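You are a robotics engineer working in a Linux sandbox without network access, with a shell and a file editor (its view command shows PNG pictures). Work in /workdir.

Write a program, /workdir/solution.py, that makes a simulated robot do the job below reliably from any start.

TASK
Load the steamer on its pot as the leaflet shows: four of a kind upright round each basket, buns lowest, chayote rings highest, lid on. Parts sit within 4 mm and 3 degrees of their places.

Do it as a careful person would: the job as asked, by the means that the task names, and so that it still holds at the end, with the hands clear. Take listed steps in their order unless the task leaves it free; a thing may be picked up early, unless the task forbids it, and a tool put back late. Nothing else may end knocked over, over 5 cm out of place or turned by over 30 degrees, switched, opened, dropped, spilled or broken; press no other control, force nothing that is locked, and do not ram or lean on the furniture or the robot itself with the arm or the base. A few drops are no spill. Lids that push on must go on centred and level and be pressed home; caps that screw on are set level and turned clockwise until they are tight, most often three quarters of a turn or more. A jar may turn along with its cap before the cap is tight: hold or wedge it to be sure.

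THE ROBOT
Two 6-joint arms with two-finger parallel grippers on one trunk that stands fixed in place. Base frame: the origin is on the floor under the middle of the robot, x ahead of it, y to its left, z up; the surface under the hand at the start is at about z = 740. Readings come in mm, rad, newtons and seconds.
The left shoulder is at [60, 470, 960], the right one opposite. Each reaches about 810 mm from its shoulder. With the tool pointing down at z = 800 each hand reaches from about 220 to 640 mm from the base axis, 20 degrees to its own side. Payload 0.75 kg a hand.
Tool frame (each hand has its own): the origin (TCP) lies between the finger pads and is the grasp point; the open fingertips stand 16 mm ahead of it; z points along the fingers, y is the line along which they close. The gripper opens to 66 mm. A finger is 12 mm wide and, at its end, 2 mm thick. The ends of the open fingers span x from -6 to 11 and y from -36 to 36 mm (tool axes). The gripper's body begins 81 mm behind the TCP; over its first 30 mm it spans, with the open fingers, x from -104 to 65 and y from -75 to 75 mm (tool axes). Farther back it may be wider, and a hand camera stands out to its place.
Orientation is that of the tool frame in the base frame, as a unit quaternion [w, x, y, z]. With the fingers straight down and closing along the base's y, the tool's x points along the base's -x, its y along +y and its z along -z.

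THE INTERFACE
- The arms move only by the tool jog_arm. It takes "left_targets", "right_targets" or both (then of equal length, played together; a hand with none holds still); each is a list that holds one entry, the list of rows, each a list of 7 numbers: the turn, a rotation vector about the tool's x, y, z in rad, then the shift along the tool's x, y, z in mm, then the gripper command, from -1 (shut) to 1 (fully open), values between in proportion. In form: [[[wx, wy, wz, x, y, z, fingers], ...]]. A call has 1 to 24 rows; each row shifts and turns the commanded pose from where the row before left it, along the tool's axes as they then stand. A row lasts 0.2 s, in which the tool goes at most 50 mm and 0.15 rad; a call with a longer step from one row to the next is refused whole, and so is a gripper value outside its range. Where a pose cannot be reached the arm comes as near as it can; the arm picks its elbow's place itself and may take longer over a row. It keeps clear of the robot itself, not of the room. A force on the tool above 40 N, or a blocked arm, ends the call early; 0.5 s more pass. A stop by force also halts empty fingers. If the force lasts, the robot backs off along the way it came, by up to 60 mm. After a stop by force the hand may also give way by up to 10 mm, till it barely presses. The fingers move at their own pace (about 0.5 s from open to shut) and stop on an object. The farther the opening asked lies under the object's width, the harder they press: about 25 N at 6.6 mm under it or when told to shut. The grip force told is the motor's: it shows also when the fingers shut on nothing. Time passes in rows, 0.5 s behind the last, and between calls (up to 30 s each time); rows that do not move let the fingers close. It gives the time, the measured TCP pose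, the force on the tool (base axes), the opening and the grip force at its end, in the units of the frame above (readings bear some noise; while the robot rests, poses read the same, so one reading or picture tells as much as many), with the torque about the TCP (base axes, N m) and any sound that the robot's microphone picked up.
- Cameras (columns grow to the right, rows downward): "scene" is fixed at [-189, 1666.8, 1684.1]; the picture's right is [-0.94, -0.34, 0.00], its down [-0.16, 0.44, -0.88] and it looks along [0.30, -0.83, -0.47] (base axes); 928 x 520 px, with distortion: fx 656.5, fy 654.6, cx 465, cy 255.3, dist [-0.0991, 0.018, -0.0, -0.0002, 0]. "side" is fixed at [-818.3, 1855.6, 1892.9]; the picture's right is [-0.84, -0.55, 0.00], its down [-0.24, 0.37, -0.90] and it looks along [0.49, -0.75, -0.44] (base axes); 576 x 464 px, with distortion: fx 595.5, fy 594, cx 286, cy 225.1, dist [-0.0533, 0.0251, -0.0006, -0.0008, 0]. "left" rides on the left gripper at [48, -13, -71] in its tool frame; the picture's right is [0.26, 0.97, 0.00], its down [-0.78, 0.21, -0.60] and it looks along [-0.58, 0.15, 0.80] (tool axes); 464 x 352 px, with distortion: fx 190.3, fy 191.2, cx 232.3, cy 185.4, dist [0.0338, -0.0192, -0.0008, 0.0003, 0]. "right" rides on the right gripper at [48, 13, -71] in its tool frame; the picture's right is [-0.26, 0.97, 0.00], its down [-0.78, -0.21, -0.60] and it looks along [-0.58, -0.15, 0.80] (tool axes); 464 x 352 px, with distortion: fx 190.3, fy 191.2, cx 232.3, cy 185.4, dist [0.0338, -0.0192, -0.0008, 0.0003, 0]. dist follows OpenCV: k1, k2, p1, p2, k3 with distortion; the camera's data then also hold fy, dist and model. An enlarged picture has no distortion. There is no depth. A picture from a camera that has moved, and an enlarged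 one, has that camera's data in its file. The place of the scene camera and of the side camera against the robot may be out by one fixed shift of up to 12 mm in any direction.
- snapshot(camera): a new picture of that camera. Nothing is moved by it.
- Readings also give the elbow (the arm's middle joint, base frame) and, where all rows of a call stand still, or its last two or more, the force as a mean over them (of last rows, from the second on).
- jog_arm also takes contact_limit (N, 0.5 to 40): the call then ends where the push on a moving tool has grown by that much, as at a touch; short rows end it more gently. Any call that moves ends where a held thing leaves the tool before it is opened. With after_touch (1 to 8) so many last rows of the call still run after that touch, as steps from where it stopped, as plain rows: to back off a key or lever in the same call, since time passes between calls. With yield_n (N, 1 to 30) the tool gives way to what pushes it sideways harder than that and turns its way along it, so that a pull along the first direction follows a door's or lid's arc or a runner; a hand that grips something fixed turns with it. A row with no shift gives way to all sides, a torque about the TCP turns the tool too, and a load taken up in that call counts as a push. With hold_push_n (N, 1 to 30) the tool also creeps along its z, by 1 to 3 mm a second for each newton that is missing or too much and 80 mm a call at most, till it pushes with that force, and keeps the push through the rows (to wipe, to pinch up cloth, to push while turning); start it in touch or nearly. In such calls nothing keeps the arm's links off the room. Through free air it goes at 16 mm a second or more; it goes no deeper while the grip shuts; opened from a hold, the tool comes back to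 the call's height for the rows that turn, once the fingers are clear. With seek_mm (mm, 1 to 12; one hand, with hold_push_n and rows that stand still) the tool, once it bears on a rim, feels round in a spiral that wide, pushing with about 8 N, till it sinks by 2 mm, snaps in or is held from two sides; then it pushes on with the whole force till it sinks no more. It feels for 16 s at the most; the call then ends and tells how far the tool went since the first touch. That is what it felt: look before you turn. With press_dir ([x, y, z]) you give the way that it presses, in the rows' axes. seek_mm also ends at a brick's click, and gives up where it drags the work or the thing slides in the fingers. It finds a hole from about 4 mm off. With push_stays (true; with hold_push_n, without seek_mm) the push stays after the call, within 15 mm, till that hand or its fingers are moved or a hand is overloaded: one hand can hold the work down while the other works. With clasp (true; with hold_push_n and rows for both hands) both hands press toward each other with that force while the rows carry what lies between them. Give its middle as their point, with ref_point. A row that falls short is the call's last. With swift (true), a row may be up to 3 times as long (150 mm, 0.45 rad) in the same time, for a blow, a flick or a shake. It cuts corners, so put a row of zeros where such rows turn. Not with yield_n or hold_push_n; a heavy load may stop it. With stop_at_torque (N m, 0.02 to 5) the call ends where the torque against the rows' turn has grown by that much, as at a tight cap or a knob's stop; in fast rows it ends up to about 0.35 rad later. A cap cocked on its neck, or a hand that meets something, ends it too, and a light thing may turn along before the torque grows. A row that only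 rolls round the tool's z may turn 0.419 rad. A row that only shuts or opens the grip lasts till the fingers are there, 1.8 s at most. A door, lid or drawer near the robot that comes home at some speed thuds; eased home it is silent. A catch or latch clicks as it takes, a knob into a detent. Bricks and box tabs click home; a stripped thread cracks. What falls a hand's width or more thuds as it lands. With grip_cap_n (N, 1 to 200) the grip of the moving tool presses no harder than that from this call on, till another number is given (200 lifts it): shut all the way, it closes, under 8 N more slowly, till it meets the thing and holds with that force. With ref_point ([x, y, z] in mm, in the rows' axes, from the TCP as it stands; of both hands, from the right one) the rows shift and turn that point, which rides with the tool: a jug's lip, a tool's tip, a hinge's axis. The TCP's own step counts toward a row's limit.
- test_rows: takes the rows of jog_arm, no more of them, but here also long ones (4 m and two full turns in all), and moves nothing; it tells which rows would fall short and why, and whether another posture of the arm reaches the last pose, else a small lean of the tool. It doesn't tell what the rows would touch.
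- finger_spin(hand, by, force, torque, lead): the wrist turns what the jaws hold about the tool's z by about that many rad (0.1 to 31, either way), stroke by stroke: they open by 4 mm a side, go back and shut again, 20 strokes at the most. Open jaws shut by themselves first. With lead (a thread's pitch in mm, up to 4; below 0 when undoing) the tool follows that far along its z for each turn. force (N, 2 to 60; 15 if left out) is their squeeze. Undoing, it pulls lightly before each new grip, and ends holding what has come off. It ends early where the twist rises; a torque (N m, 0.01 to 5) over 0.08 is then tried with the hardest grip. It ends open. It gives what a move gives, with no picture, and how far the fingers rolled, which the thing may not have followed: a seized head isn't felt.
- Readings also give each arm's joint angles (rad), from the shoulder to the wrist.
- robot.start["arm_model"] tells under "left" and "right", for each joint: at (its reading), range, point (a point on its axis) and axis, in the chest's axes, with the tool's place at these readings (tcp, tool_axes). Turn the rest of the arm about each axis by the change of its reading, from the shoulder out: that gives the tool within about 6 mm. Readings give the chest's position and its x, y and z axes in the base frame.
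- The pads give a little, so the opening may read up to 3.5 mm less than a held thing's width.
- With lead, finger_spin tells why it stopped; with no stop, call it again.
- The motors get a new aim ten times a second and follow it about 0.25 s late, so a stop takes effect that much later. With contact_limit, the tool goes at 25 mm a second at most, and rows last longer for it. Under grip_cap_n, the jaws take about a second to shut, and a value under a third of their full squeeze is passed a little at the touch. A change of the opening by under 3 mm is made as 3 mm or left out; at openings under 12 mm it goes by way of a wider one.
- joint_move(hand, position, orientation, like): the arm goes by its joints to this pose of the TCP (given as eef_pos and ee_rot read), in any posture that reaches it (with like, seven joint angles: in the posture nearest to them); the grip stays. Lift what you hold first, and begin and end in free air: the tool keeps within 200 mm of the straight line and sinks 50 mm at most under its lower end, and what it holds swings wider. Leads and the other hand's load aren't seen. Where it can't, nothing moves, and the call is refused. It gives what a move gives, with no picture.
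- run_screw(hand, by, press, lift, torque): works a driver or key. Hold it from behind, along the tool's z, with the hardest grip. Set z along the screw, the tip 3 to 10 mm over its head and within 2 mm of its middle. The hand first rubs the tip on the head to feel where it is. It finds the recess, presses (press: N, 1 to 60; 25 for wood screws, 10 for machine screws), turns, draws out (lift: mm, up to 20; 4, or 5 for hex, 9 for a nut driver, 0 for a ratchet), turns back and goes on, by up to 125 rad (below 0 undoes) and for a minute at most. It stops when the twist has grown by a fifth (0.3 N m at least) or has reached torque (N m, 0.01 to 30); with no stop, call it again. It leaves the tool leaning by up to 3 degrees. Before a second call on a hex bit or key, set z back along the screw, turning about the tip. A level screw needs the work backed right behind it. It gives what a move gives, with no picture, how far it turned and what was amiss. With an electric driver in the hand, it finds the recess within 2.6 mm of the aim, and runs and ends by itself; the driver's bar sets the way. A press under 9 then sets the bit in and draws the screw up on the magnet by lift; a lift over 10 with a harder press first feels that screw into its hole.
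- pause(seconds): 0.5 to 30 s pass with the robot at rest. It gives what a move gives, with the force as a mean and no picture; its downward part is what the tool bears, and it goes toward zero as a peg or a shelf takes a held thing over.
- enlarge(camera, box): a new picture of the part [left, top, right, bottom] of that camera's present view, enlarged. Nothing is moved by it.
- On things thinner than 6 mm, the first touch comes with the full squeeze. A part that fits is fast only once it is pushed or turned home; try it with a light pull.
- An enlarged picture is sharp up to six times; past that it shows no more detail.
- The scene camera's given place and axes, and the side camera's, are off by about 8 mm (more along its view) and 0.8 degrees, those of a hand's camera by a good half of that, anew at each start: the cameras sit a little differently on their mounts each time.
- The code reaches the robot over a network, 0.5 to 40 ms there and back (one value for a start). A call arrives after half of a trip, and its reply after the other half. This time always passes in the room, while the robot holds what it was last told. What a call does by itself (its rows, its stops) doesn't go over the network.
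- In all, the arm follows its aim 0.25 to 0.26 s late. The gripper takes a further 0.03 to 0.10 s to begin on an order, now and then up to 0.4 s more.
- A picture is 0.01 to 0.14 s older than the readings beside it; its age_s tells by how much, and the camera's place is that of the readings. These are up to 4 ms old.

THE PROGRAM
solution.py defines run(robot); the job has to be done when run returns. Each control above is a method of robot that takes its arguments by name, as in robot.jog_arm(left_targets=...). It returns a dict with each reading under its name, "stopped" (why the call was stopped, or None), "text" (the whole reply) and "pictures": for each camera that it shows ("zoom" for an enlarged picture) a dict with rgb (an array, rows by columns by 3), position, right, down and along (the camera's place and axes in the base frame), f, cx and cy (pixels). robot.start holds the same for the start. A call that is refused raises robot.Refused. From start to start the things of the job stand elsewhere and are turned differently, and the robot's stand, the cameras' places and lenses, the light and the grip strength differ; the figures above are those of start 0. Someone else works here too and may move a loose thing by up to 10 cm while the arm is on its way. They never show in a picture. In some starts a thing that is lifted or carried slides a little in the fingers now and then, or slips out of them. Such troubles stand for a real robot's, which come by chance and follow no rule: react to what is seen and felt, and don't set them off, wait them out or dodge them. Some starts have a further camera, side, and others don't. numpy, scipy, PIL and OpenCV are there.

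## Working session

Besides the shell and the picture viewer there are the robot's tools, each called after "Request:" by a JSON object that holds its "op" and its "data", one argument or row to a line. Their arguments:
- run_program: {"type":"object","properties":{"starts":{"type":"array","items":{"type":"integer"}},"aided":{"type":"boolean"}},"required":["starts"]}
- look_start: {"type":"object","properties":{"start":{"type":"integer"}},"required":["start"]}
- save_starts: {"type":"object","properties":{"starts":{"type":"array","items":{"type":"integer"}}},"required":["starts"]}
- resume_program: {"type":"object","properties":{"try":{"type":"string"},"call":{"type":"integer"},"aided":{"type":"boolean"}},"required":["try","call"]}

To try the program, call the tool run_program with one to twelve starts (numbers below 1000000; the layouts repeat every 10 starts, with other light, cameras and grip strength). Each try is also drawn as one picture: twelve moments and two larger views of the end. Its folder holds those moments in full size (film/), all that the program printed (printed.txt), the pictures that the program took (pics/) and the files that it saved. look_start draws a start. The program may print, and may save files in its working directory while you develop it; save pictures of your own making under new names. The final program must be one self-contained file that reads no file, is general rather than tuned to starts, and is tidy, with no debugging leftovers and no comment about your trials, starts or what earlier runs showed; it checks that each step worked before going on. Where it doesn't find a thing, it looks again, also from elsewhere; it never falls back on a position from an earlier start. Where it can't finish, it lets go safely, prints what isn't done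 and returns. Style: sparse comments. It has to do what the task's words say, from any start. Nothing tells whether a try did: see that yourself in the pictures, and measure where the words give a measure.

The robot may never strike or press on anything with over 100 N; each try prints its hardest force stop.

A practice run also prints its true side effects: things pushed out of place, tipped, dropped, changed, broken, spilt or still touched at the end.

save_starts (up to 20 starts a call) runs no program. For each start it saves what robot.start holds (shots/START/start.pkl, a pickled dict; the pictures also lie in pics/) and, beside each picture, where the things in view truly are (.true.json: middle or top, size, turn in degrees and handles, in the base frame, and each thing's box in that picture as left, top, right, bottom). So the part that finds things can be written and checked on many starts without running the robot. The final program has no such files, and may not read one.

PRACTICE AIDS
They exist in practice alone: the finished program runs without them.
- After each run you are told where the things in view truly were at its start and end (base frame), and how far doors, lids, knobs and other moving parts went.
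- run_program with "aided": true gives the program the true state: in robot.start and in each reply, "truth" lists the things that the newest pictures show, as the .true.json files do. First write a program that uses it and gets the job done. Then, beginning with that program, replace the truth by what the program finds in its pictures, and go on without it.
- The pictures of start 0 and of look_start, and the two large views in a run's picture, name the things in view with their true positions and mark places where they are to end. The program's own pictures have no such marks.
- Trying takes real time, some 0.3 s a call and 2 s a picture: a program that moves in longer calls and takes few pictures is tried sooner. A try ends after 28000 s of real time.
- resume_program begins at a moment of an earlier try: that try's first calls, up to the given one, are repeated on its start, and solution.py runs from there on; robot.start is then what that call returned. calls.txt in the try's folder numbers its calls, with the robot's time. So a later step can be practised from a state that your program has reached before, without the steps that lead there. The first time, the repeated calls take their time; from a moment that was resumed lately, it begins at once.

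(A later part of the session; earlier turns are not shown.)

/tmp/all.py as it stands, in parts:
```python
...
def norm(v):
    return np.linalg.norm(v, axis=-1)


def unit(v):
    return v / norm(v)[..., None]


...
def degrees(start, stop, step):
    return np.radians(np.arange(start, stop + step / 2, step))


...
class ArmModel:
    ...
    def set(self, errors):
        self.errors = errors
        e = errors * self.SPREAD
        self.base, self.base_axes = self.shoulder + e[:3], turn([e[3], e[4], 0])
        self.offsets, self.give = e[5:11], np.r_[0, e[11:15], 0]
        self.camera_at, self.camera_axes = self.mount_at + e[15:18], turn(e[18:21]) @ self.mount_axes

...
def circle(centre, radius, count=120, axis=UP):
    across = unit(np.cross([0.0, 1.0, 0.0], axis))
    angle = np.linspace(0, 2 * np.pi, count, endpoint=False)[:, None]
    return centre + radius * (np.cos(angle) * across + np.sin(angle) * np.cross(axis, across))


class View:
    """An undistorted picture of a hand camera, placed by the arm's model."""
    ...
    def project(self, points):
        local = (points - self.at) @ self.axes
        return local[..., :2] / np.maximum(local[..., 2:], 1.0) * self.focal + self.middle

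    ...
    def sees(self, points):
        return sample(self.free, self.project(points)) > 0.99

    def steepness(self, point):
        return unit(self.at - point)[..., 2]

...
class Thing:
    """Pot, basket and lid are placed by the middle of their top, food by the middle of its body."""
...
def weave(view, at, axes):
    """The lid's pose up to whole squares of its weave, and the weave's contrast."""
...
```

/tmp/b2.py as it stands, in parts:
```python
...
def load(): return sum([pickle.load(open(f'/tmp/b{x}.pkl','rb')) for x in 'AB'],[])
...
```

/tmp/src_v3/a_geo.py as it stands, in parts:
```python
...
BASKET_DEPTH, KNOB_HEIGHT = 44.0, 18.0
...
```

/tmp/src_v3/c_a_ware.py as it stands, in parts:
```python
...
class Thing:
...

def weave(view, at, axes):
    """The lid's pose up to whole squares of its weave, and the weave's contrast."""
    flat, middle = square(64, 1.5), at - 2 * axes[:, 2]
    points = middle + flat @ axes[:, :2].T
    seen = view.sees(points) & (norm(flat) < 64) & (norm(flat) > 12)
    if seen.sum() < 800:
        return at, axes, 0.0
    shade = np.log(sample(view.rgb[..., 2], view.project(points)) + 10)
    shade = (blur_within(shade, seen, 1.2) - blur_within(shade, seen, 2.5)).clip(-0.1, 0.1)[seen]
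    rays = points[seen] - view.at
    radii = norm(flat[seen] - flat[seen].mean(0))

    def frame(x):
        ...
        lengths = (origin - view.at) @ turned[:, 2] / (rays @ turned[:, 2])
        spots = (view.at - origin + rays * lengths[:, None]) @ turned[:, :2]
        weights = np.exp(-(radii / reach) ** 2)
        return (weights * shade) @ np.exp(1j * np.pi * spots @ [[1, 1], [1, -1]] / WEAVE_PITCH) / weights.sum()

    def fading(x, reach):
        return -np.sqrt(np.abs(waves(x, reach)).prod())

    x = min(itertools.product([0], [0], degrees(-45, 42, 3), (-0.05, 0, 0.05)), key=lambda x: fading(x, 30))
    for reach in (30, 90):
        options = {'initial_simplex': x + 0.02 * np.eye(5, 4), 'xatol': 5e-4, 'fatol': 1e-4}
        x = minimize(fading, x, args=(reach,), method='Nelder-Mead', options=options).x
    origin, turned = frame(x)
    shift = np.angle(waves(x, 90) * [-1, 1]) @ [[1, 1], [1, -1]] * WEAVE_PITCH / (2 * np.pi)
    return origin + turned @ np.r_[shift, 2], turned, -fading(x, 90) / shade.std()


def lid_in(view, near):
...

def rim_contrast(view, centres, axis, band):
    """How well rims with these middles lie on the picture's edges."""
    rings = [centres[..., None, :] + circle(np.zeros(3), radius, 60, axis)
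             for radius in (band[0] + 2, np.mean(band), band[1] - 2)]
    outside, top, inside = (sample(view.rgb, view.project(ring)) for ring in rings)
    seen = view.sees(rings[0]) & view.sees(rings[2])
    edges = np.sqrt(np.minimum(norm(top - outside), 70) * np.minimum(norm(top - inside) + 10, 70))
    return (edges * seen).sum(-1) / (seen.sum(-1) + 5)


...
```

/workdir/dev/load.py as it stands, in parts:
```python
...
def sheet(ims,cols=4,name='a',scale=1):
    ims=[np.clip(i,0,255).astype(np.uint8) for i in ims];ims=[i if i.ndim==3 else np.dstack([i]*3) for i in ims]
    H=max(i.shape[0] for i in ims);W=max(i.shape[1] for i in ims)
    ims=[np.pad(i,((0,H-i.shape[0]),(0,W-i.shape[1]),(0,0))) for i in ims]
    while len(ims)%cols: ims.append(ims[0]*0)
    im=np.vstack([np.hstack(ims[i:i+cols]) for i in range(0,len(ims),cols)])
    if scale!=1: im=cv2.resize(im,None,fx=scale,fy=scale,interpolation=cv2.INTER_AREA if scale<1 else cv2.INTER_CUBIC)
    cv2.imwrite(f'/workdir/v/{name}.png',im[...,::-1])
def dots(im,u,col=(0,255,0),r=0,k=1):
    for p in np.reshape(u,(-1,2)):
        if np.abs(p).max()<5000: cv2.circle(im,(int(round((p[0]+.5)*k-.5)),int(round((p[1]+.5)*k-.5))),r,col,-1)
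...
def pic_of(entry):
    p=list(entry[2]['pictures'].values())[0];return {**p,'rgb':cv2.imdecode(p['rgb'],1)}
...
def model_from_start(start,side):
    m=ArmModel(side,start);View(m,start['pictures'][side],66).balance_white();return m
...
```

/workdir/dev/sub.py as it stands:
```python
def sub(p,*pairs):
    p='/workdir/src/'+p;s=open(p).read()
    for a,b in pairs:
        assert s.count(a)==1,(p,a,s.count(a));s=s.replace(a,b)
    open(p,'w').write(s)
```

```bash
cd /workdir && cat src/b_view.py
```

```text
# ---------------------------------------------------------------- pictures

def sample(image, pixels):
    shape = pixels.shape[:-1]
    u = np.nan_to_num(pixels).clip(-9e3, 9e3).astype(np.float32).reshape(shape[0], -1, 2)
    values = cv2.remap(image, u[..., 0], u[..., 1], cv2.INTER_LINEAR, borderMode=cv2.BORDER_CONSTANT)
    return values.reshape(shape + image.shape[2:])


def blur(image, sigma):
    return cv2.GaussianBlur(image.astype(np.float32), (0, 0), sigma)


def blur_within(image, mask, sigma):
    return blur(image * mask, sigma) / (blur(mask, sigma) + 1e-6)


def disc(inner, outer, step):
    radius = np.hypot(*np.mgrid[-outer:outer + step / 2:step, -outer:outer + step / 2:step])
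    kernel = (radius >= inner) & (radius <= outer)
    return kernel.astype(np.float32) / kernel.sum()


def square(half, step):
    return np.stack(np.meshgrid(*[np.arange(-half, half + step / 2, step)] * 2, indexing='ij'), -1)


def circle(centre, radius, count=120, axis=UP):
    across = unit(np.cross([0.0, 1.0, 0.0], axis))
    angle = np.linspace(0, 2 * np.pi, count, endpoint=False)[:, None]
    return centre + radius * (np.cos(angle) * across + np.sin(angle) * np.cross(axis, across))


class View:
    """An undistorted picture of a hand camera, placed by the arm's model."""

    def __init__(self, model, picture, width):
        self.model, self.width = model, width
        self.q = model.joints_of_picture(picture)
        self.focal = np.array([picture['f'], picture.get('fy', picture['f'])])
        self.middle = np.array([picture['cx'], picture['cy']])
        self.zoom = picture['f'] / model.lens[0]
        K = np.array([[self.focal[0], 0, self.middle[0]], [0, self.focal[1], self.middle[1]], [0, 0, 1]])
        self.size = picture['rgb'].shape[1::-1]
        distortion = np.array(picture.get('dist', np.zeros(5)))
        maps = cv2.initUndistortRectifyMap(K, distortion, None, K, self.size, cv2.CV_32FC1)
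        self.rgb = cv2.remap(picture['rgb'], *maps, cv2.INTER_CUBIC, borderMode=cv2.BORDER_REPLICATE) * model.white
        self.inside = (maps[0] > 1) & (maps[0] < self.size[0] - 2) & (maps[1] > 1) & (maps[1] < self.size[1] - 2)
        red, green, blue = cv2.split(np.log(blur(self.rgb, 0.7) + 4))
        self.redness, self.yellowness, self.light = red - green, green - blue, np.log(self.rgb.max(2) + 10)
        self.place()

    def place(self, margin=2.0):
        self.at, self.axes = self.model.camera(self.q)
        self.tcp, self.tool = self.model.pose(self.q)
        self.free = self.inside.astype(np.float32)
        s = np.array([-margin, 20, 40, 55, 72])
        inner, outer, front, back = finger_faces(self.width, s)
        for side in (-1, 1):
            points = [np.c_[x, side * y, 16 - s]
                      for x in (front + margin, back - margin) for y in (inner - margin, outer + margin)]
            self.hide(self.tcp + np.concatenate(points) @ self.tool.T)

    def hide(self, points):
        """Takes the hull of some points out of the usable part of the picture."""
        cv2.fillConvexPoly(self.free, cv2.convexHull(self.project(points).clip(-3e3, 3e3).round().astype(np.int32)), 0)

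    def project(self, points):
        local = (points - self.at) @ self.axes
        return local[..., :2] / np.maximum(local[..., 2:], 1.0) * self.focal + self.middle

    def local_rays(self, pixels):
        flat = (np.asarray(pixels) - self.middle) / self.focal
        return np.concatenate([flat, np.ones_like(flat[..., :1])], -1)

    def rays(self, pixels):
        return self.local_rays(pixels) @ self.axes.T

    def on_plane(self, pixels, z):
        rays = self.rays(pixels)
        return self.at + rays * ((z - self.at[2]) / np.minimum(rays[..., 2], -1e-3))[..., None]

    def sees(self, points):
        return sample(self.free, self.project(points)) > 0.99

    def steepness(self, point):
        return unit(self.at - point)[..., 2]

    def plan_view(self, centre, half, step):
        """The level square round a point: its points, their pixels and where they are in sight."""
        points = centre + square(half, step) @ np.eye(2, 3)
        pixels = self.project(points)
        return points, pixels, (sample(self.free, pixels) > 0.99) & (self.steepness(points) > 0.42)

    def bamboo(self):
        return (self.redness > 0) & (self.redness < 0.4) & (self.yellowness > 0.13 + 0.8 * self.redness)

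    def wood(self):
        return (self.redness > 0.07) & (self.yellowness > 0.06) & ~self.bamboo()

    def balance_white(self):
        """Takes the camera's colour cast from the fingers, which are grey."""
        self.place(-1.5)
        colours = self.rgb[self.inside & (self.free == 0) & (self.light > 3.5) & (self.light < 4.8)] + 4
        self.model.white = np.median(colours[:, 1:2] / colours, 0).astype(np.float32)


# ---------------------------------------------------------------- rims

@dataclass
class Sighting:
    """Rays from a camera to a rim; share is the part of the rim in sight that they cover."""
    view: View
    centre: np.ndarray
    axis: np.ndarray
    radius: float
    rays: np.ndarray
    weights: np.ndarray
    share: float


def rim_edges(view, centre, axis, band, reach):
    """Rays to the middle of a rim's top face, sought within reach pixels of where it should be."""
    points = [circle(centre, radius, axis=axis) for radius in band]
    outer, inner = (view.project(p) for p in points)
    along = np.roll(outer, -1, 0) - np.roll(outer, 1, 0)
    normals = unit(along[:, ::-1] * [1, -1] + 1e-9)
    normals *= np.sign(((outer - inner) * normals).sum(1))[:, None] * view.zoom
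    seen = view.sees(points[0]) & view.sees(points[1])
    if seen.sum() < 12:
        return None
    outer, inner, normals, points = outer[seen], inner[seen], normals[seen], [p[seen] for p in points]
    steps = np.arange(-reach - 2, reach + 2.01, 0.25)
    profiles = [sample(view.rgb, edge[:, None] + steps[:, None] * normals[:, None]) for edge in (outer, inner)]
    slopes = [4 * gaussian_filter1d(profile, 2.5, axis=1, order=1) for profile in profiles]
    strengths = [norm(slope) / 1.7 for slope in slopes]
    # A lit inner wall can be as bright as the rim; the outer edge then counts alone where it is an outline.
    alone = 0.15 * (band == BASKET_BAND) * (((points[0] - centre) * (view.at - points[0])).sum(1) < 0)
    if band == BASKET_BAND:
        strengths[1] = np.maximum(slopes[1][..., :2].mean(2), 0)
    both = strengths[0] * np.maximum(strengths[1], alone[:, None] * strengths[0]) * (np.abs(steps) <= reach)
    near = np.abs(np.arange(len(steps)) - both.argmax(1)[:, None]) <= 6
    rows, shifts, heights = np.arange(len(outer)), [], []
    for strength in strengths:
        k = np.where(near, strength, -1).argmax(1).clip(1, len(steps) - 2)
        a, b, c = strength[rows, k - 1], strength[rows, k], strength[rows, k + 1]
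        shifts.append(steps[k] + 0.125 * np.clip((a - c) / (a - 2 * b + c - 1e-9), -4, 4))
        heights.append(b)
    bleed = np.average(shifts[0] - shifts[1], weights=np.min(heights, 0).clip(0.01, 6) ** 2) / 2
    shift = np.where(heights[1] < np.minimum(alone * heights[0], 3), shifts[0] - bleed, np.mean(shifts, 0))
    heights[1] = np.maximum(heights[1], alone * heights[0])
    middle = view.project((points[0] + points[1]) / 2) + shift[:, None] * normals
    per_mm = ((outer - inner) * normals).sum(1) / (band[0] - band[1]) / view.zoom ** 2
    contrast = np.sqrt(heights[0] * heights[1])
    good = (contrast > 2.5) & (np.min(heights, 0) > 0.8)
    return view.local_rays(middle[good]), (np.minimum(per_mm, 2.0) * np.minimum(contrast / 8, 1))[good], seen.sum()


def rim_misses(at, rays, centre, axis, radius):
    reach = (centre - at) @ axis / (rays @ axis)
    return norm(at + rays * reach[:, None] - centre) - radius


def tilted(x):
    return np.array([x[0], x[1], np.sqrt(1 - min(x[0] ** 2 + x[1] ** 2, 0.9))])


def fit_rim(views, centre, band, loose=(10, 10, 10, 0.05, 0.05), reaches=(7, 4, 2, 1.5), axis=UP):
    """Middle and axis of a rim near a guess, with what each view shows of it."""
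    guess = np.r_[centre, axis[:2]]
    x = guess.copy()
    for reach in reaches:
        found = [(view, rim_edges(view, x[:3], tilted(x[3:]), band, reach)) for view in views]
        found = [(view, *edges) for view, edges in found if edges and len(edges[0]) > 10]
        if not found:
            return None

        def misses(x):
            return [rim_misses(view.at, rays @ view.axes.T, x[:3], tilted(x[3:]), np.mean(band)) * weights
                    for view, rays, weights, _ in found]

        x = least_squares(lambda x: np.concatenate(misses(x) + [0.5 * (x - guess) / loose]), x, loss='cauchy',
                          f_scale=max(reach / 4, 0.5), x_scale=[1, 1, 1, 0.02, 0.02], max_nfev=15).x
    sightings = []
    for (view, rays, weights, tried), miss in zip(found, misses(x)):
        good = np.abs(miss) < 0.6
        share = good.sum() / tried
        sightings.append(Sighting(view, x[:3], tilted(x[3:]), np.mean(band), rays[good], weights[good], share))
    return x[:3], tilted(x[3:]), sightings


def peaks(score, floor, apart):
    score = score.copy()
    for _ in range(10):
        i, j = np.unravel_index(score.argmax(), score.shape)
        if score[i, j] < floor:
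            return
        yield i, j
        score[max(i - apart, 0):i + apart, max(j - apart, 0):j + apart] = -np.inf


def find_rims(view, band, centre, half, unsure):
    """Rims of one kind in a level square; unsure is the camera's possible error of aim."""
    step = 2.0
    points, pixels, seen = view.plan_view(centre, half, step)
    radius = np.hypot(*np.mgrid[-50:51, -50:51]) * step

    def mean_under(image, kernel, least):
        cover = fftconvolve(seen.astype(np.float32), kernel / kernel.sum(), 'same')
        return fftconvolve(image * seen, kernel / kernel.sum(), 'same') / np.maximum(cover, least)

    sizes = np.arange(-1, 1.01, 0.25) * unsure * 100 if unsure > 0.01 else [0.0]
    if band == BASKET_BAND:
        green = np.log(sample(view.rgb[..., 1], pixels) + 20)
        ridge = np.clip(blur(green, 0.8) - blur(green, 3), -0.04, 0.08) / 0.08 * sample(blur(view.bamboo(), 1), pixels)
        scores = [mean_under(ridge, 1.0 * (np.abs(radius - 72 - size) < 2.2), 0.7) for size in sizes]
    else:
        grey = sample(np.clip((0.28 - np.abs(view.redness + view.yellowness)) / 0.12, 0, 1), pixels)
        scores = [mean_under(grey, 1.0 * (np.abs(radius - 70 - size) < 6), 0.7)
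                  - 1.5 * mean_under(grey, 1.0 * (np.abs(radius - 86 - size) < 6), 0.3) for size in sizes]
    found = []
    for i, j in peaks(np.max(scores, 0), 0.2, 25):
        scale = 1 + sizes[np.argmax([score[i, j] for score in scores])] / 74
        loose = np.array([10, 10, 5, 0.03, 0.03]) + unsure * np.array([100, 100, 200, 1, 1])
        fit = fit_rim([view], view.at + (points[i, j] - view.at) / scale, band, loose, (6, 4, 3, 2, 1.5))
        if fit and fit[2][0].share > 0.65 and len(fit[2][0].rays) > 45:
            sighting = fit[2][0]
            sighting.centre = view.on_plane(view.project(fit[0]), centre[2])
            if all(norm(sighting.centre - other.centre) > 100 for other in found):
                found.append(sighting)
    return found
```

```bash
cd /workdir && cat > /tmp/w1.py <<'EOF'
exec(open('/workdir/dev/load.py').read())
C=[c for i in range(6) for c in pickle.load(open(f'/tmp/ware_{i}.pkl','rb'))]
print(len(C)); c=C[0]; print({k:(type(v), v if k in('run','n','what','w','thing','seen','true','err') else '') for k,v in c.items()})
from collections import Counter
print(Counter((c['what'],c['thing']['kind'],c['seen'] is None) for c in C))
for c in C:
    if c['seen'] is None: print(c['run'],c['n'],c['what'],c['thing']['kind'],c['thing']['at'],c['true'])
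EOF
python3 /tmp/w1.py
```

```text
554
{'run': (<class 'str'>, '022_start100'), 'n': (<class 'int'>, 78), 'what': (<class 'str'>, 'exam'), 'entry': (<class 'tuple'>, ''), 'w': (<class 'float'>, 65.9), 'start': (<class 'dict'>, ''), 'err': (<class 'numpy.ndarray'>, array([ 0.07,  0.11,  0.09, -1.11, -2.  ,  0.06,  1.13,  0.75, -0.05,  1.29,  0.61, -0.03, -1.24,  3.08, -0.96, -3.16,  1.13,  0.78,  0.09, -1.63,  0.1 ])), 'thing': (<class 'dict'>, {'kind': 'basket', 'at': array([319.42, 336.75, 805.85]), 'axes': array([[ 0.01, -1.  ,  0.01],
       [ 1.  ,  0.01, -0.  ],
       [ 0.  ,  0.01,  1.  ]])}), 'seen': (<class 'dict'>, {'kind': 'basket', 'at': array([319.27, 336.28, 806.13]), 'axes': array([[ 0.01, -1.  ,  0.01],
       [ 1.  ,  0.01,  0.02],
       [-0.02,  0.01,  1.  ]])}), 'true': (<class 'dict'>, {'name': 'small bamboo basket', 'centre': [334.0, 336.0, 778.0], 'size': [150.0, 150.0, 56.0], 'yaw': -91.0, 'tilt': 0, 'foot_top_z': [750.0, 806.0]})}
Counter({('exam', 'basket', False): 197, ('hover', 'basket', False): 197, ('exam', 'lid', False): 65, ('hover', 'lid', False): 65, ('exam', 'lid', True): 12, ('hover', 'lid', True): 12, ('exam', 'basket', True): 3, ('hover', 'basket', True): 3})
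025_start155 139 exam basket [565.97 267.59 822.27] {'name': 'small bamboo basket', 'centre': [561.0, 279.0, 778.0], 'size': [150.0, 150.0, 56.0], 'yaw': -67.0, 'tilt': 0, 'foot_top_z': [750.0, 806.0]}
025_start155 146 hover basket [565.97 267.59 822.27] {'name': 'small bamboo basket', 'centre': [561.0, 279.0, 778.0], 'size': [150.0, 150.0, 56.0], 'yaw': -67.0, 'tilt': 0, 'foot_top_z': [750.0, 806.0]}
025_start155 239 exam lid [562.78 441.56 779.46] None
025_start155 244 hover lid [562.78 441.56 779.46] None
025_start155 290 exam lid [499.29 410.75 778.95] None
025_start155 294 hover lid [499.29 410.75 778.95] None
033_start179 610 exam basket [355.07 472.35 796.13] {'name': 'small bamboo basket', 'centre': [352.0, 463.0, 775.0], 'size': [150.0, 150.0, 56.0], 'yaw': -59.0, 'tilt': 6, 'foot_top_z': [738.0, 811.0]}
033_start179 616 hover basket [355.07 472.35 796.13] {'name': 'small bamboo basket', 'centre': [352.0, 463.0, 775.0], 'size': [150.0, 150.0, 56.0], 'yaw': -59.0, 'tilt': 6, 'foot_top_z': [738.0, 811.0]}
033_start179 620 exam basket [358.7  476.59 796.4 ] {'name': 'small bamboo basket', 'centre': [352.0, 463.0, 775.0], 'size': [150.0, 150.0, 56.0], 'yaw': -59.0, 'tilt': 6, 'foot_top_z': [738.0, 811.0]}
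033_start179 624 hover basket [358.7  476.59 796.4 ] {'name': 'small bamboo basket', 'centre': [352.0, 463.0, 775.0], 'size': [150.0, 150.0, 56.0], 'yaw': -59.0, 'tilt': 6, 'foot_top_z': [738.0, 811.0]}
033_start179 872 exam lid [356.64 482.01 773.58] None
033_start179 878 hover lid [356.64 482.01 773.58] None
033_start179 881 exam lid [356.26 482.07 774.11] None
033_start179 885 hover lid [356.26 482.07 774.11] None
033_start179 887 exam lid [356.25 482.3  773.73] None
033_start179 891 hover lid [356.25 482.3  773.73] None
033_start199 887 exam lid [348.43 487.15 774.79] None
033_start199 893 hover lid [348.43 487.15 774.79] None
033_start199 895 exam lid [348.15 486.84 774.81] None
033_start199 899 hover lid [348.15 486.84 774.81] None
033_start199 901 exam lid [348.14 486.81 774.68] None
033_start199 906 hover lid [348.14 486.81 774.68] None
033_start199 910 exam lid [348.06 487.2  775.  ] None
033_start199 915 hover lid [348.06 487.2  775.  ] None
033_start199 919 exam lid [348.54 487.23 774.64] None
033_start199 924 hover lid [348.54 487.23 774.64] None
033_start199 928 exam lid [347.98 487.59 775.14] None
033_start199 934 hover lid [347.98 487.59 775.14] None
033_start199 938 exam lid [348.14 487.53 774.98] None
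033_start199 942 hover lid [348.14 487.53 774.98] None
```

```bash
cd /workdir && cat > /tmp/w2.py <<'EOF'
exec(open('/workdir/dev/load.py').read())
C=[c for i in range(6) for c in pickle.load(open(f'/tmp/ware_{i}.pkl','rb'))]
def vw(c):
    side=c['entry'][1]['camera']
    m=model_from_start(c['start'],side);m.set(c['err'])
    return View(m,pic_of(c['entry']),c['w'])
ims=[]
for c in C:
    if c['what']=='hover' and c['thing']['kind']=='lid':
        v=vw(c);t=Thing(**c['thing'])
        at,axes,con=weave(v,t.at,t.axes)
        print(c['run'],c['n'],'steep %.2f dist %.0f'%(v.steepness(t.at),norm(v.at-t.at)),'con %.2f'%con, c['seen'] is not None, at-t.at, (c['seen']['at']-t.at) if c['seen'] else '', 'incid %.2f'%(unit(v.at-t.at)@t.axes[:,2]))
        if c['seen'] is None:
            im=v.rgb.clip(0,255).astype(np.uint8).copy();dots(im,v.project(circle(t.at,75,60,t.axes[:,2])),(255,0,0),1);ims.append(im)
sheet(ims,4,'a')
EOF
python3 /tmp/w2.py
```

```text
022_start116 575 steep 0.63 dist 121 con 0.32 True [-0.13  0.61 -0.07] [-0.07  0.59 -0.13] incid 0.63
022_start119 591 steep 0.69 dist 135 con 0.25 True [-0.75  0.29  1.37] [29.19  7.11 -0.41] incid 0.63
022_start119 599 steep 0.64 dist 132 con 0.34 True [ 0.64  0.21 -0.67] [ 0.59  0.25 -0.6 ] incid 0.64
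023_start126 522 steep 0.61 dist 118 con 0.29 True [-0.03  0.83 -0.09] [ 0.04  0.75 -0.13] incid 0.61
024_start136 576 steep 0.65 dist 113 con 0.33 True [-1.07  0.47 -0.12] [-0.98  0.37 -0.16] incid 0.65
024_start139 570 steep 0.74 dist 123 con 0.31 True [-0.08  0.11 -0.3 ] [-0.09  0.17 -0.24] incid 0.67
025_start150 196 steep 0.98 dist 148 con 0.38 True [ 0.13  0.33 -0.1 ] [ 0.13  0.34 -0.2 ] incid 0.98
025_start150 213 steep 0.98 dist 148 con 0.36 True [-0.   -0.77  0.1 ] [-0.08 -0.72 -0.04] incid 0.98
025_start150 233 steep 0.98 dist 148 con 0.38 True [-0.34 -0.59  0.29] [-0.26 -0.66  0.31] incid 0.98
025_start150 253 steep 0.98 dist 149 con 0.39 True [ 0.23 -0.37 -0.04] [ 0.23 -0.36 -0.05] incid 0.98
025_start152 355 steep 0.79 dist 130 con 0.35 True [-1.02  0.28 -0.17] [-1.    0.15 -0.27] incid 0.79
025_start152 374 steep 0.81 dist 132 con 0.31 True [ 0.69 -0.3  -0.48] [ 0.72 -0.14 -0.48] incid 0.82
025_start152 392 steep 0.81 dist 133 con 0.33 True [-1.37 -0.44 -0.58] [-1.41 -0.45 -0.58] incid 0.82
025_start152 413 steep 0.81 dist 133 con 0.31 True [ 0.12 -0.96 -0.43] [ 0.17 -0.82 -0.48] incid 0.81
025_start152 434 steep 0.82 dist 132 con 0.38 True [-0.42  0.36 -0.15] [-0.47  0.34 -0.14] incid 0.82
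025_start154 262 steep 0.99 dist 156 con 0.35 True [ 0.36 -0.99 -0.2 ] [ 0.26 -0.95 -0.15] incid 0.99
025_start154 280 steep 0.99 dist 156 con 0.36 True [-0.54  0.56 -0.26] [-0.53  0.51 -0.41] incid 0.99
025_start155 244 steep 0.72 dist 131 con 0.14 False [ 1.3  -5.36 -1.74]  incid 0.71
025_start155 254 steep 0.75 dist 135 con 0.26 True [ 0.12 -0.46  0.59] [ 0.12 -0.44  0.55] incid 0.75
025_start155 274 steep 0.75 dist 135 con 0.27 True [-0.95 -0.8   0.46] [-1.06 -0.65  0.29] incid 0.75
025_start155 294 steep 0.71 dist 131 con 0.16 False [-0.51 -1.12  2.65]  incid 0.71
025_start155 302 steep 0.71 dist 131 con 0.26 True [-0.63 -0.68  0.23] [-0.61 -0.71  0.25] incid 0.71
025_start155 323 steep 0.73 dist 131 con 0.32 True [-0.31  0.26  0.37] [-0.35  0.16  0.23] incid 0.71
025_start155 344 steep 0.72 dist 131 con 0.34 True [-0.4  -0.15 -0.18] [-0.43 -0.18 -0.21] incid 0.72
025_start155 365 steep 0.72 dist 132 con 0.34 True [-0.28  0.08  0.15] [-0.23  0.18  0.26] incid 0.72
026_start149 573 steep 0.77 dist 123 con 0.30 True [-0.81  0.34  0.09] [-0.87  0.38  0.04] incid 0.71
029_start179 584 steep 0.75 dist 125 con 0.30 True [ 0.04 -1.   -0.05] [ 0.09 -0.86 -0.07] incid 0.68
032_start179 694 steep 0.75 dist 125 con 0.28 True [-0.02 -0.79 -0.22] [ 0.02 -0.83 -0.15] incid 0.68
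032_start179 730 steep 0.69 dist 124 con 0.32 True [-0.56  0.05  0.69] [-0.79  0.11  0.84] incid 0.69
032_start179 764 steep 0.69 dist 124 con 0.31 True [-0.82  0.18  0.38] [-0.89  0.37  0.55] incid 0.69
032_start179 794 steep 0.68 dist 124 con 0.31 True [-0.67  0.2   0.57] [-0.84  0.35  0.76] incid 0.69
032_start179 825 steep 0.69 dist 125 con 0.32 True [-0.49  0.1   0.14] [-0.56  0.19  0.22] incid 0.69
032_start186 765 steep 0.64 dist 121 con 0.33 True [-1.19  0.49 -0.22] [-1.04  0.4  -0.32] incid 0.64
032_start186 804 steep 0.64 dist 121 con 0.31 True [0.02 0.98 0.69] [0.05 0.94 0.68] incid 0.64
032_start186 837 steep 0.63 dist 122 con 0.31 True [0.39 1.13 0.32] [0.42 1.18 0.33] incid 0.63
032_start186 877 steep 0.63 dist 121 con 0.33 True [-1.19  1.63 -0.82] [-0.84  1.4  -1.05] incid 0.63
032_start186 916 steep 0.64 dist 121 con 0.31 True [0.22 1.15 0.58] [0.19 1.35 0.72] incid 0.64
032_start199 743 steep 0.75 dist 120 con 0.25 True [-6.05  3.13  1.25] [ 9.72 14.14  0.05] incid 0.69
032_start199 750 steep 0.74 dist 121 con 0.28 True [-0.11  0.06  0.16] [-0.09  0.07  0.09] incid 0.69
032_start199 784 steep 0.73 dist 125 con 0.34 True [-0.1   0.17 -0.31] [-0.1   0.14 -0.27] incid 0.73
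032_start199 816 steep 0.74 dist 126 con 0.34 True [ 0.13  0.4  -0.14] [ 0.24  0.33 -0.22] incid 0.74
032_start199 847 steep 0.70 dist 121 con 0.31 True [-0.35  0.66  0.74] [-0.37  0.7   0.77] incid 0.70
032_start199 882 steep 0.70 dist 121 con 0.31 True [-0.41  0.65  0.26] [-0.4   0.71  0.39] incid 0.70
033_start179 820 steep 0.75 dist 124 con 0.30 True [-0.79 -0.45  0.17] [-0.8  -0.41  0.22] incid 0.68
033_start179 849 steep 0.69 dist 125 con 0.35 True [-0.43  0.31  0.81] [-0.54  0.33  0.88] incid 0.69
033_start179 878 steep 0.74 dist 122 con 0.24 False [-0.3  -0.54  0.42]  incid 0.69
033_start179 885 steep 0.75 dist 125 con 0.14 False [17.48 -8.13 14.87]  incid 0.69
033_start179 891 steep 0.74 dist 125 con 0.14 False [17.56 -8.62 14.94]  incid 0.68
033_start179 899 steep 0.62 dist 125 con 0.34 True [-0.89  0.09 -0.08] [-0.84  0.02 -0.09] incid 0.69
033_start186 789 steep 0.64 dist 120 con 0.34 True [-0.93  0.59 -0.34] [-0.78  0.49 -0.46] incid 0.64
033_start186 822 steep 0.64 dist 121 con 0.31 True [-0.56  1.27  0.89] [-0.58  1.36  0.99] incid 0.64
033_start186 844 steep 0.64 dist 122 con 0.34 True [-1.9   0.97 -0.32] [-1.62  0.88 -0.51] incid 0.64
033_start191 840 steep 0.74 dist 120 con 0.32 True [ 0.74 -0.27 -0.49] [ 0.78 -0.22 -0.48] incid 0.74
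033_start191 877 steep 0.74 dist 119 con 0.33 True [-0.81  0.71  0.54] [-0.88  0.75  0.53] incid 0.74
033_start191 899 steep 0.75 dist 120 con 0.32 True [-1.03  0.44 -0.16] [-0.94  0.42 -0.23] incid 0.74
033_start195 933 steep 0.71 dist 124 con 0.35 True [ 0.31 -0.01  0.28] [0.29 0.05 0.34] incid 0.70
033_start195 965 steep 0.75 dist 128 con 0.36 True [-0.12 -0.04  0.  ] [-0.14 -0.06 -0.  ] incid 0.74
033_start195 988 steep 0.70 dist 124 con 0.35 True [0.62 0.9  0.45] [0.62 0.95 0.45] incid 0.69
033_start196 765 steep 0.69 dist 111 con 0.32 True [-0.53  0.55 -0.57] [-0.55  0.73 -0.45] incid 0.69
033_start196 803 steep 0.68 dist 109 con 0.32 True [-0.18  0.99  0.73] [-0.18  1.17  0.86] incid 0.68
033_start196 825 steep 0.71 dist 110 con 0.31 True [-1.25  0.49 -0.43] [-1.23  0.32 -0.51] incid 0.70
033_start197 930 steep 0.99 dist 146 con 0.36 True [0.36 0.08 0.42] [0.39 0.1  0.39] incid 0.99
033_start197 954 steep 0.99 dist 146 con 0.37 True [ 0.22 -0.34  0.13] [ 0.25 -0.37  0.11] incid 0.99
033_start197 978 steep 0.99 dist 146 con 0.36 True [0.36 0.01 0.23] [0.38 0.05 0.23] incid 0.99
033_start198 962 steep 0.72 dist 131 con 0.37 True [ 0.16  0.47 -0.17] [ 0.2   0.52 -0.16] incid 0.72
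033_start198 992 steep 0.73 dist 130 con 0.35 True [-0.28  0.09  0.49] [-0.28  0.11  0.49] incid 0.73
033_start198 1023 steep 0.73 dist 131 con 0.36 True [0.74 0.78 0.92] [0.74 0.72 0.84] incid 0.72
033_start199 816 steep 0.75 dist 122 con 0.30 True [-0.59 -0.14  0.1 ] [-0.57  0.08 -0.07] incid 0.69
033_start199 847 steep 0.70 dist 122 con 0.35 True [-0.24  0.71  0.24] [-0.22  0.71  0.23] incid 0.70
033_start199 893 steep 0.75 dist 122 con 0.15 False [ 17.92 -13.25  18.86]  incid 0.70
033_start199 899 steep 0.75 dist 122 con 0.14 False [ 18.53 -12.65  18.86]  incid 0.69
033_start199 906 steep 0.75 dist 122 con 0.15 False [ 18.05 -12.61  18.35]  incid 0.69
033_start199 915 steep 0.75 dist 122 con 0.15 False [10.34 -2.32 17.77]  incid 0.69
033_start199 924 steep 0.75 dist 123 con 0.14 False [ 17.84 -12.48  18.23]  incid 0.69
033_start199 934 steep 0.75 dist 122 con 0.27 False [ 0.31 -0.99 -0.19]  incid 0.69
033_start199 942 steep 0.75 dist 122 con 0.15 False [ 9.72 -1.87 17.19]  incid 0.69
033_start199 950 steep 0.64 dist 122 con 0.36 True [-1.33 -1.02 -0.75] [-1.37 -1.08 -0.68] incid 0.70
```

View /workdir/v/a.png

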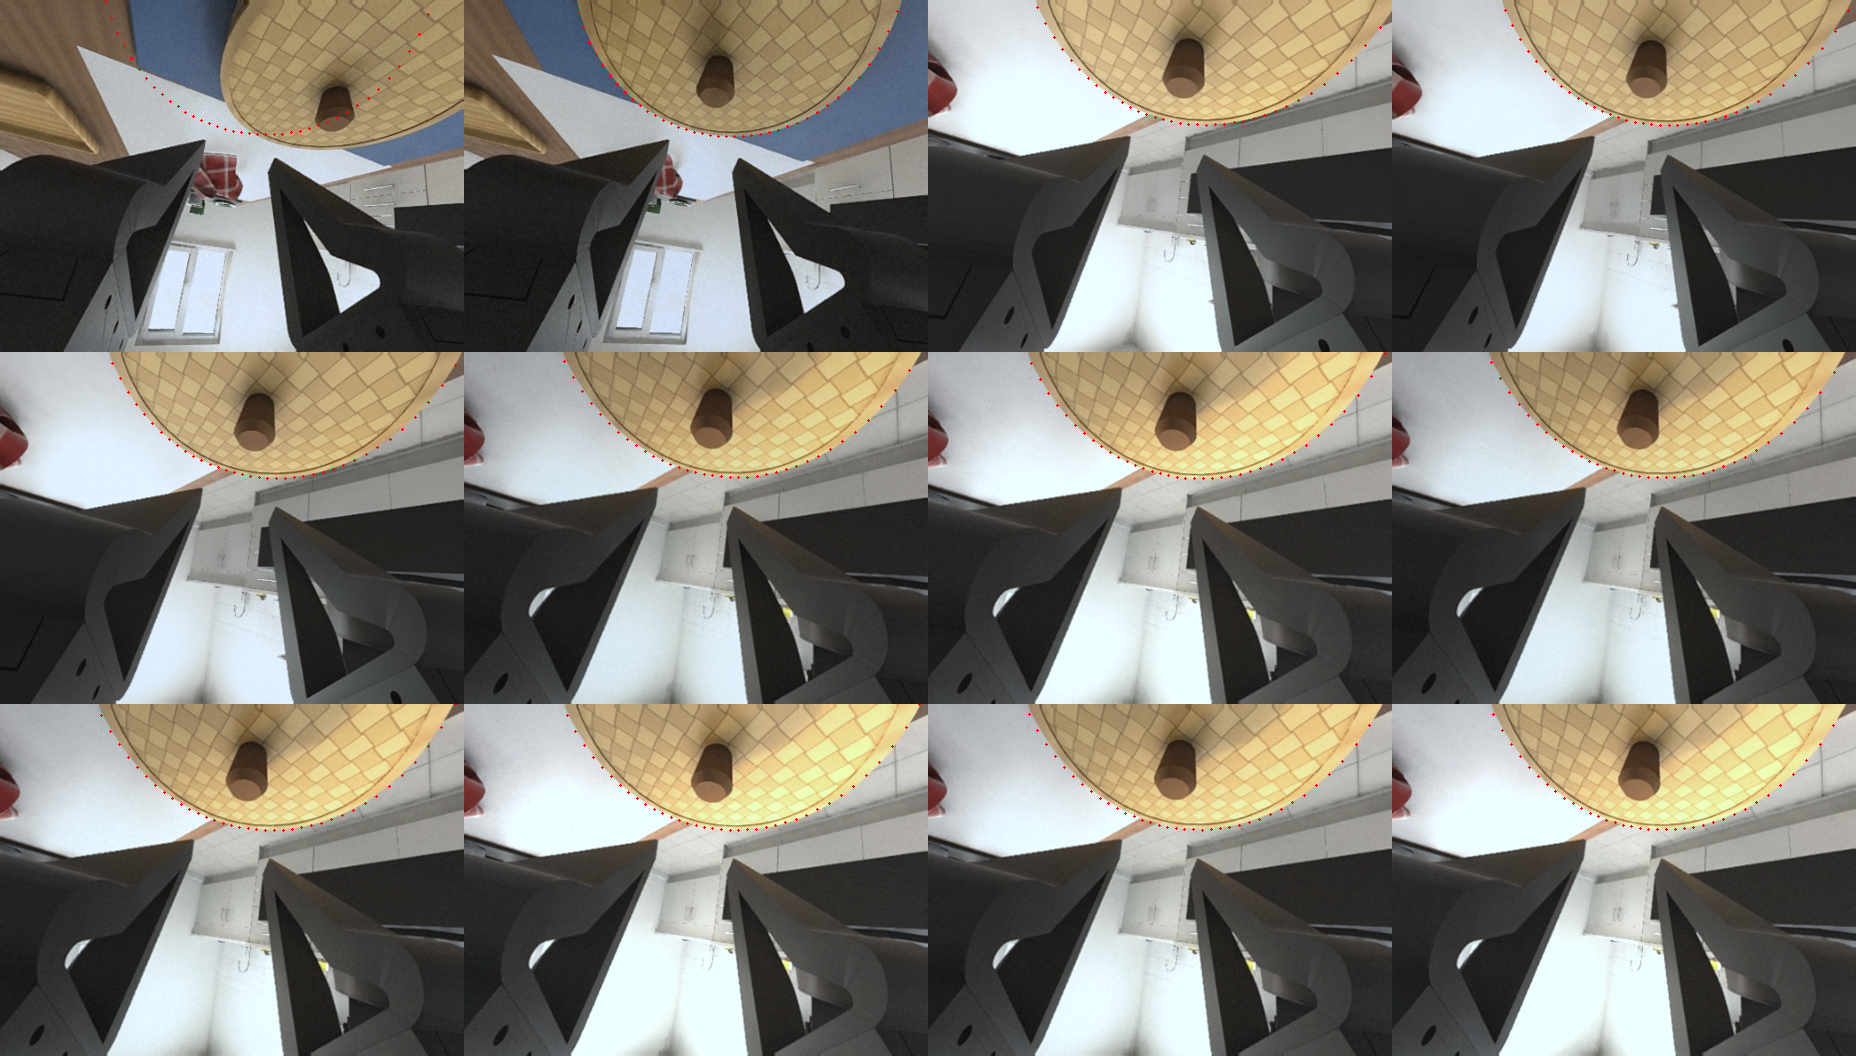

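```bash
cd /workdir && grep -n "KNOB\|WEAVE" src/a_geo.py && cat > /tmp/w3.py <<'EOF'
exec(open('/workdir/dev/load.py').read())
C=[c for i in range(6) for c in pickle.load(open(f'/tmp/ware_{i}.pkl','rb'))]
def vw(c):
    side=c['entry'][1]['camera']
    m=model_from_start(c['start'],side);m.set(c['err'])
    return View(m,pic_of(c['entry']),c['w'])
src=open('/workdir/src/c_a_ware.py').read()
i=src.index('def weave');j=src.index('def rim_contrast')
base=src[i:j]
variants={'old':base,
 'mask':base.replace("seen = view.sees(points) & (norm(flat) < 64) & (norm(flat) > 12)",
 """eye = (view.at - middle) @ axes
    behind = -eye[:2] * (KNOB_HEIGHT + 2) / max(eye[2] - KNOB_HEIGHT - 2, 20)
    knob = np.any([norm(flat - share * behind) < 13 + 5 * share for share in (0, 0.33, 0.67, 1)], 0)
    seen = view.sees(points) & (norm(flat) < 64) & ~knob""")}
variants['mask45']=variants['mask'].replace('fading(x, 30))','fading(x, 42))').replace('(30, 90)','(42, 90)')
L=[(c,vw(c)) for c in C if c['thing']['kind']=='lid' and c['what']=='hover']
rng=np.random.default_rng(0)
for name,s in variants.items():
    exec(s)
    out=[]
    for c,v in L:
        t=Thing(**c['thing'])
        r=lid_in(v,t); con=weave(v,t.at,t.axes)[2]
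        out.append((c['run'][:3]+c['run'][9:],c['n'],None if r is None else round(norm(r.at-t.at),1),round(con,2)))
    print(name,'median con',np.median([o[3] for o in out]),[o for o in out if o[2] is None or o[2]>3])
EOF
python3 /tmp/w3.py
```

```text
22:BASKET_DEPTH, KNOB_HEIGHT = 44.0, 18.0
23:SLAT_PITCH, SLAT_CONTRAST, WEAVE_PITCH = 15.0, 0.04, 9.87
old median con 0.32 [('022119', 591, np.float64(30.0), np.float64(0.25)), ('025155', 244, None, np.float64(0.14)), ('025155', 294, None, np.float64(0.16)), ('032199', 743, np.float64(17.2), np.float64(0.25)), ('033179', 878, None, np.float64(0.24)), ('033179', 885, None, np.float64(0.14)), ('033179', 891, None, np.float64(0.14)), ('033199', 893, None, np.float64(0.15)), ('033199', 899, None, np.float64(0.14)), ('033199', 906, None, np.float64(0.15)), ('033199', 915, None, np.float64(0.15)), ('033199', 924, None, np.float64(0.14)), ('033199', 934, None, np.float64(0.27)), ('033199', 942, None, np.float64(0.15))]
mask median con 0.38 [('022119', 591, np.float64(30.5), np.float64(0.24)), ('025155', 244, None, np.float64(0.12)), ('032199', 743, np.float64(30.6), np.float64(0.26))]
mask45 median con 0.38 [('022119', 591, np.float64(30.5), np.float64(0.24)), ('025155', 244, None, np.float64(0.12)), ('032199', 743, np.float64(30.6), np.float64(0.26))]
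```

```bash
cd /workdir && cat > /tmp/e1.py <<'EOF'
exec(open('dev/sub.py').read())
sub('c_a_ware.py',("""    seen = view.sees(points) & (norm(flat) < 64) & (norm(flat) > 12)
""","""    ways = (view.at - points) @ axes
    past_knob = np.min([norm(flat + ways[..., :2] * z / ways[..., 2:]) for z in (0, 10, 20)], 0) > 13
    seen = view.sees(points) & (norm(flat) < 64) & past_knob
"""))
EOF
python3 /tmp/e1.py; cat > /tmp/w4.py <<'EOF'
exec(open('/workdir/dev/load.py').read())
C=[c for i in range(6) for c in pickle.load(open(f'/tmp/ware_{i}.pkl','rb'))]
def vw(c):
    side=c['entry'][1]['camera']
    m=model_from_start(c['start'],side);m.set(c['err'])
    return View(m,pic_of(c['entry']),c['w'])
out=[]
for c in C:
    if c['thing']['kind']=='lid':
        v=vw(c);t=Thing(**c['thing'])
        r=lid_in(v,t); con=weave(v,t.at,t.axes)[2]
        out.append((c['run'][:3]+c['run'][9:],c['n'],None if r is None else round(float(norm(r.at-t.at)),1),round(float(con),2),c['what']))
print('median con',np.percentile([o[3] for o in out],[5,50]),[o for o in out if o[2] is None or o[2]>3])
ims=[]
for c in C:
    if c['thing']['kind']=='basket' and c['what']=='exam' and c['true']:
        t=Thing(**c['thing']); tr=c['true']
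        if abs(np.degrees(t.tilt)-tr['tilt'])>3.5:
            print(c['run'],c['n'],t.at,round(np.degrees(t.tilt),1),tr['centre'],tr['tilt'],c['seen'] and (c['seen']['at'],round(np.degrees(Thing(**c['seen']).tilt),1)))
            v=vw(c);im=v.rgb.clip(0,255).astype(np.uint8).copy();dots(im,v.project(circle(t.at,72,60,t.axes[:,2])),(255,0,0),2);ims.append(cv2.resize(im,(600,450)))
sheet(ims,3,'a')
EOF
python3 /tmp/w4.py
```

```text
median con [0.35 0.38] [('022119', 591, 30.5, 0.24, 'hover'), ('025155', 244, None, 0.13, 'hover'), ('032199', 743, 30.7, 0.26, 'hover')]
025_start154 132 [480.73 140.65 904.85] 1.4 [474.0, 148.0, 885.0] 6 (array([482.59, 136.48, 905.37]), np.float64(1.4))
025_start155 139 [567.39 273.87 826.6 ] 13.2 [561.0, 279.0, 778.0] 0 (array([565.97, 267.59, 822.27]), np.float64(13.2))
025_start155 139 [565.97 267.59 822.27] 13.2 [561.0, 279.0, 778.0] 0 None
025_start157 97 [382.12 102.77 856.87] 19.8 [387.0, 111.0, 835.0] 9 (array([381.23, 103.83, 856.42]), np.float64(19.8))
025_start157 121 [365.8  126.67 859.81] 6.8 [366.0, 132.0, 838.0] 0 (array([360.36, 128.78, 860.37]), np.float64(6.8))
033_start179 610 [355.07 472.35 796.13] 16.9 [352.0, 463.0, 775.0] 6 None
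033_start179 620 [358.7  476.59 796.4 ] 16.4 [352.0, 463.0, 775.0] 6 None
033_start179 628 [357.56 476.95 796.46] 15.7 [352.0, 463.0, 775.0] 6 (array([353.31, 469.96, 800.84]), np.float64(5.7))
033_start179 628 [353.31 469.96 800.84] 15.7 [352.0, 463.0, 775.0] 6 (array([355.97, 475.76, 807.21]), np.float64(7.9))
```

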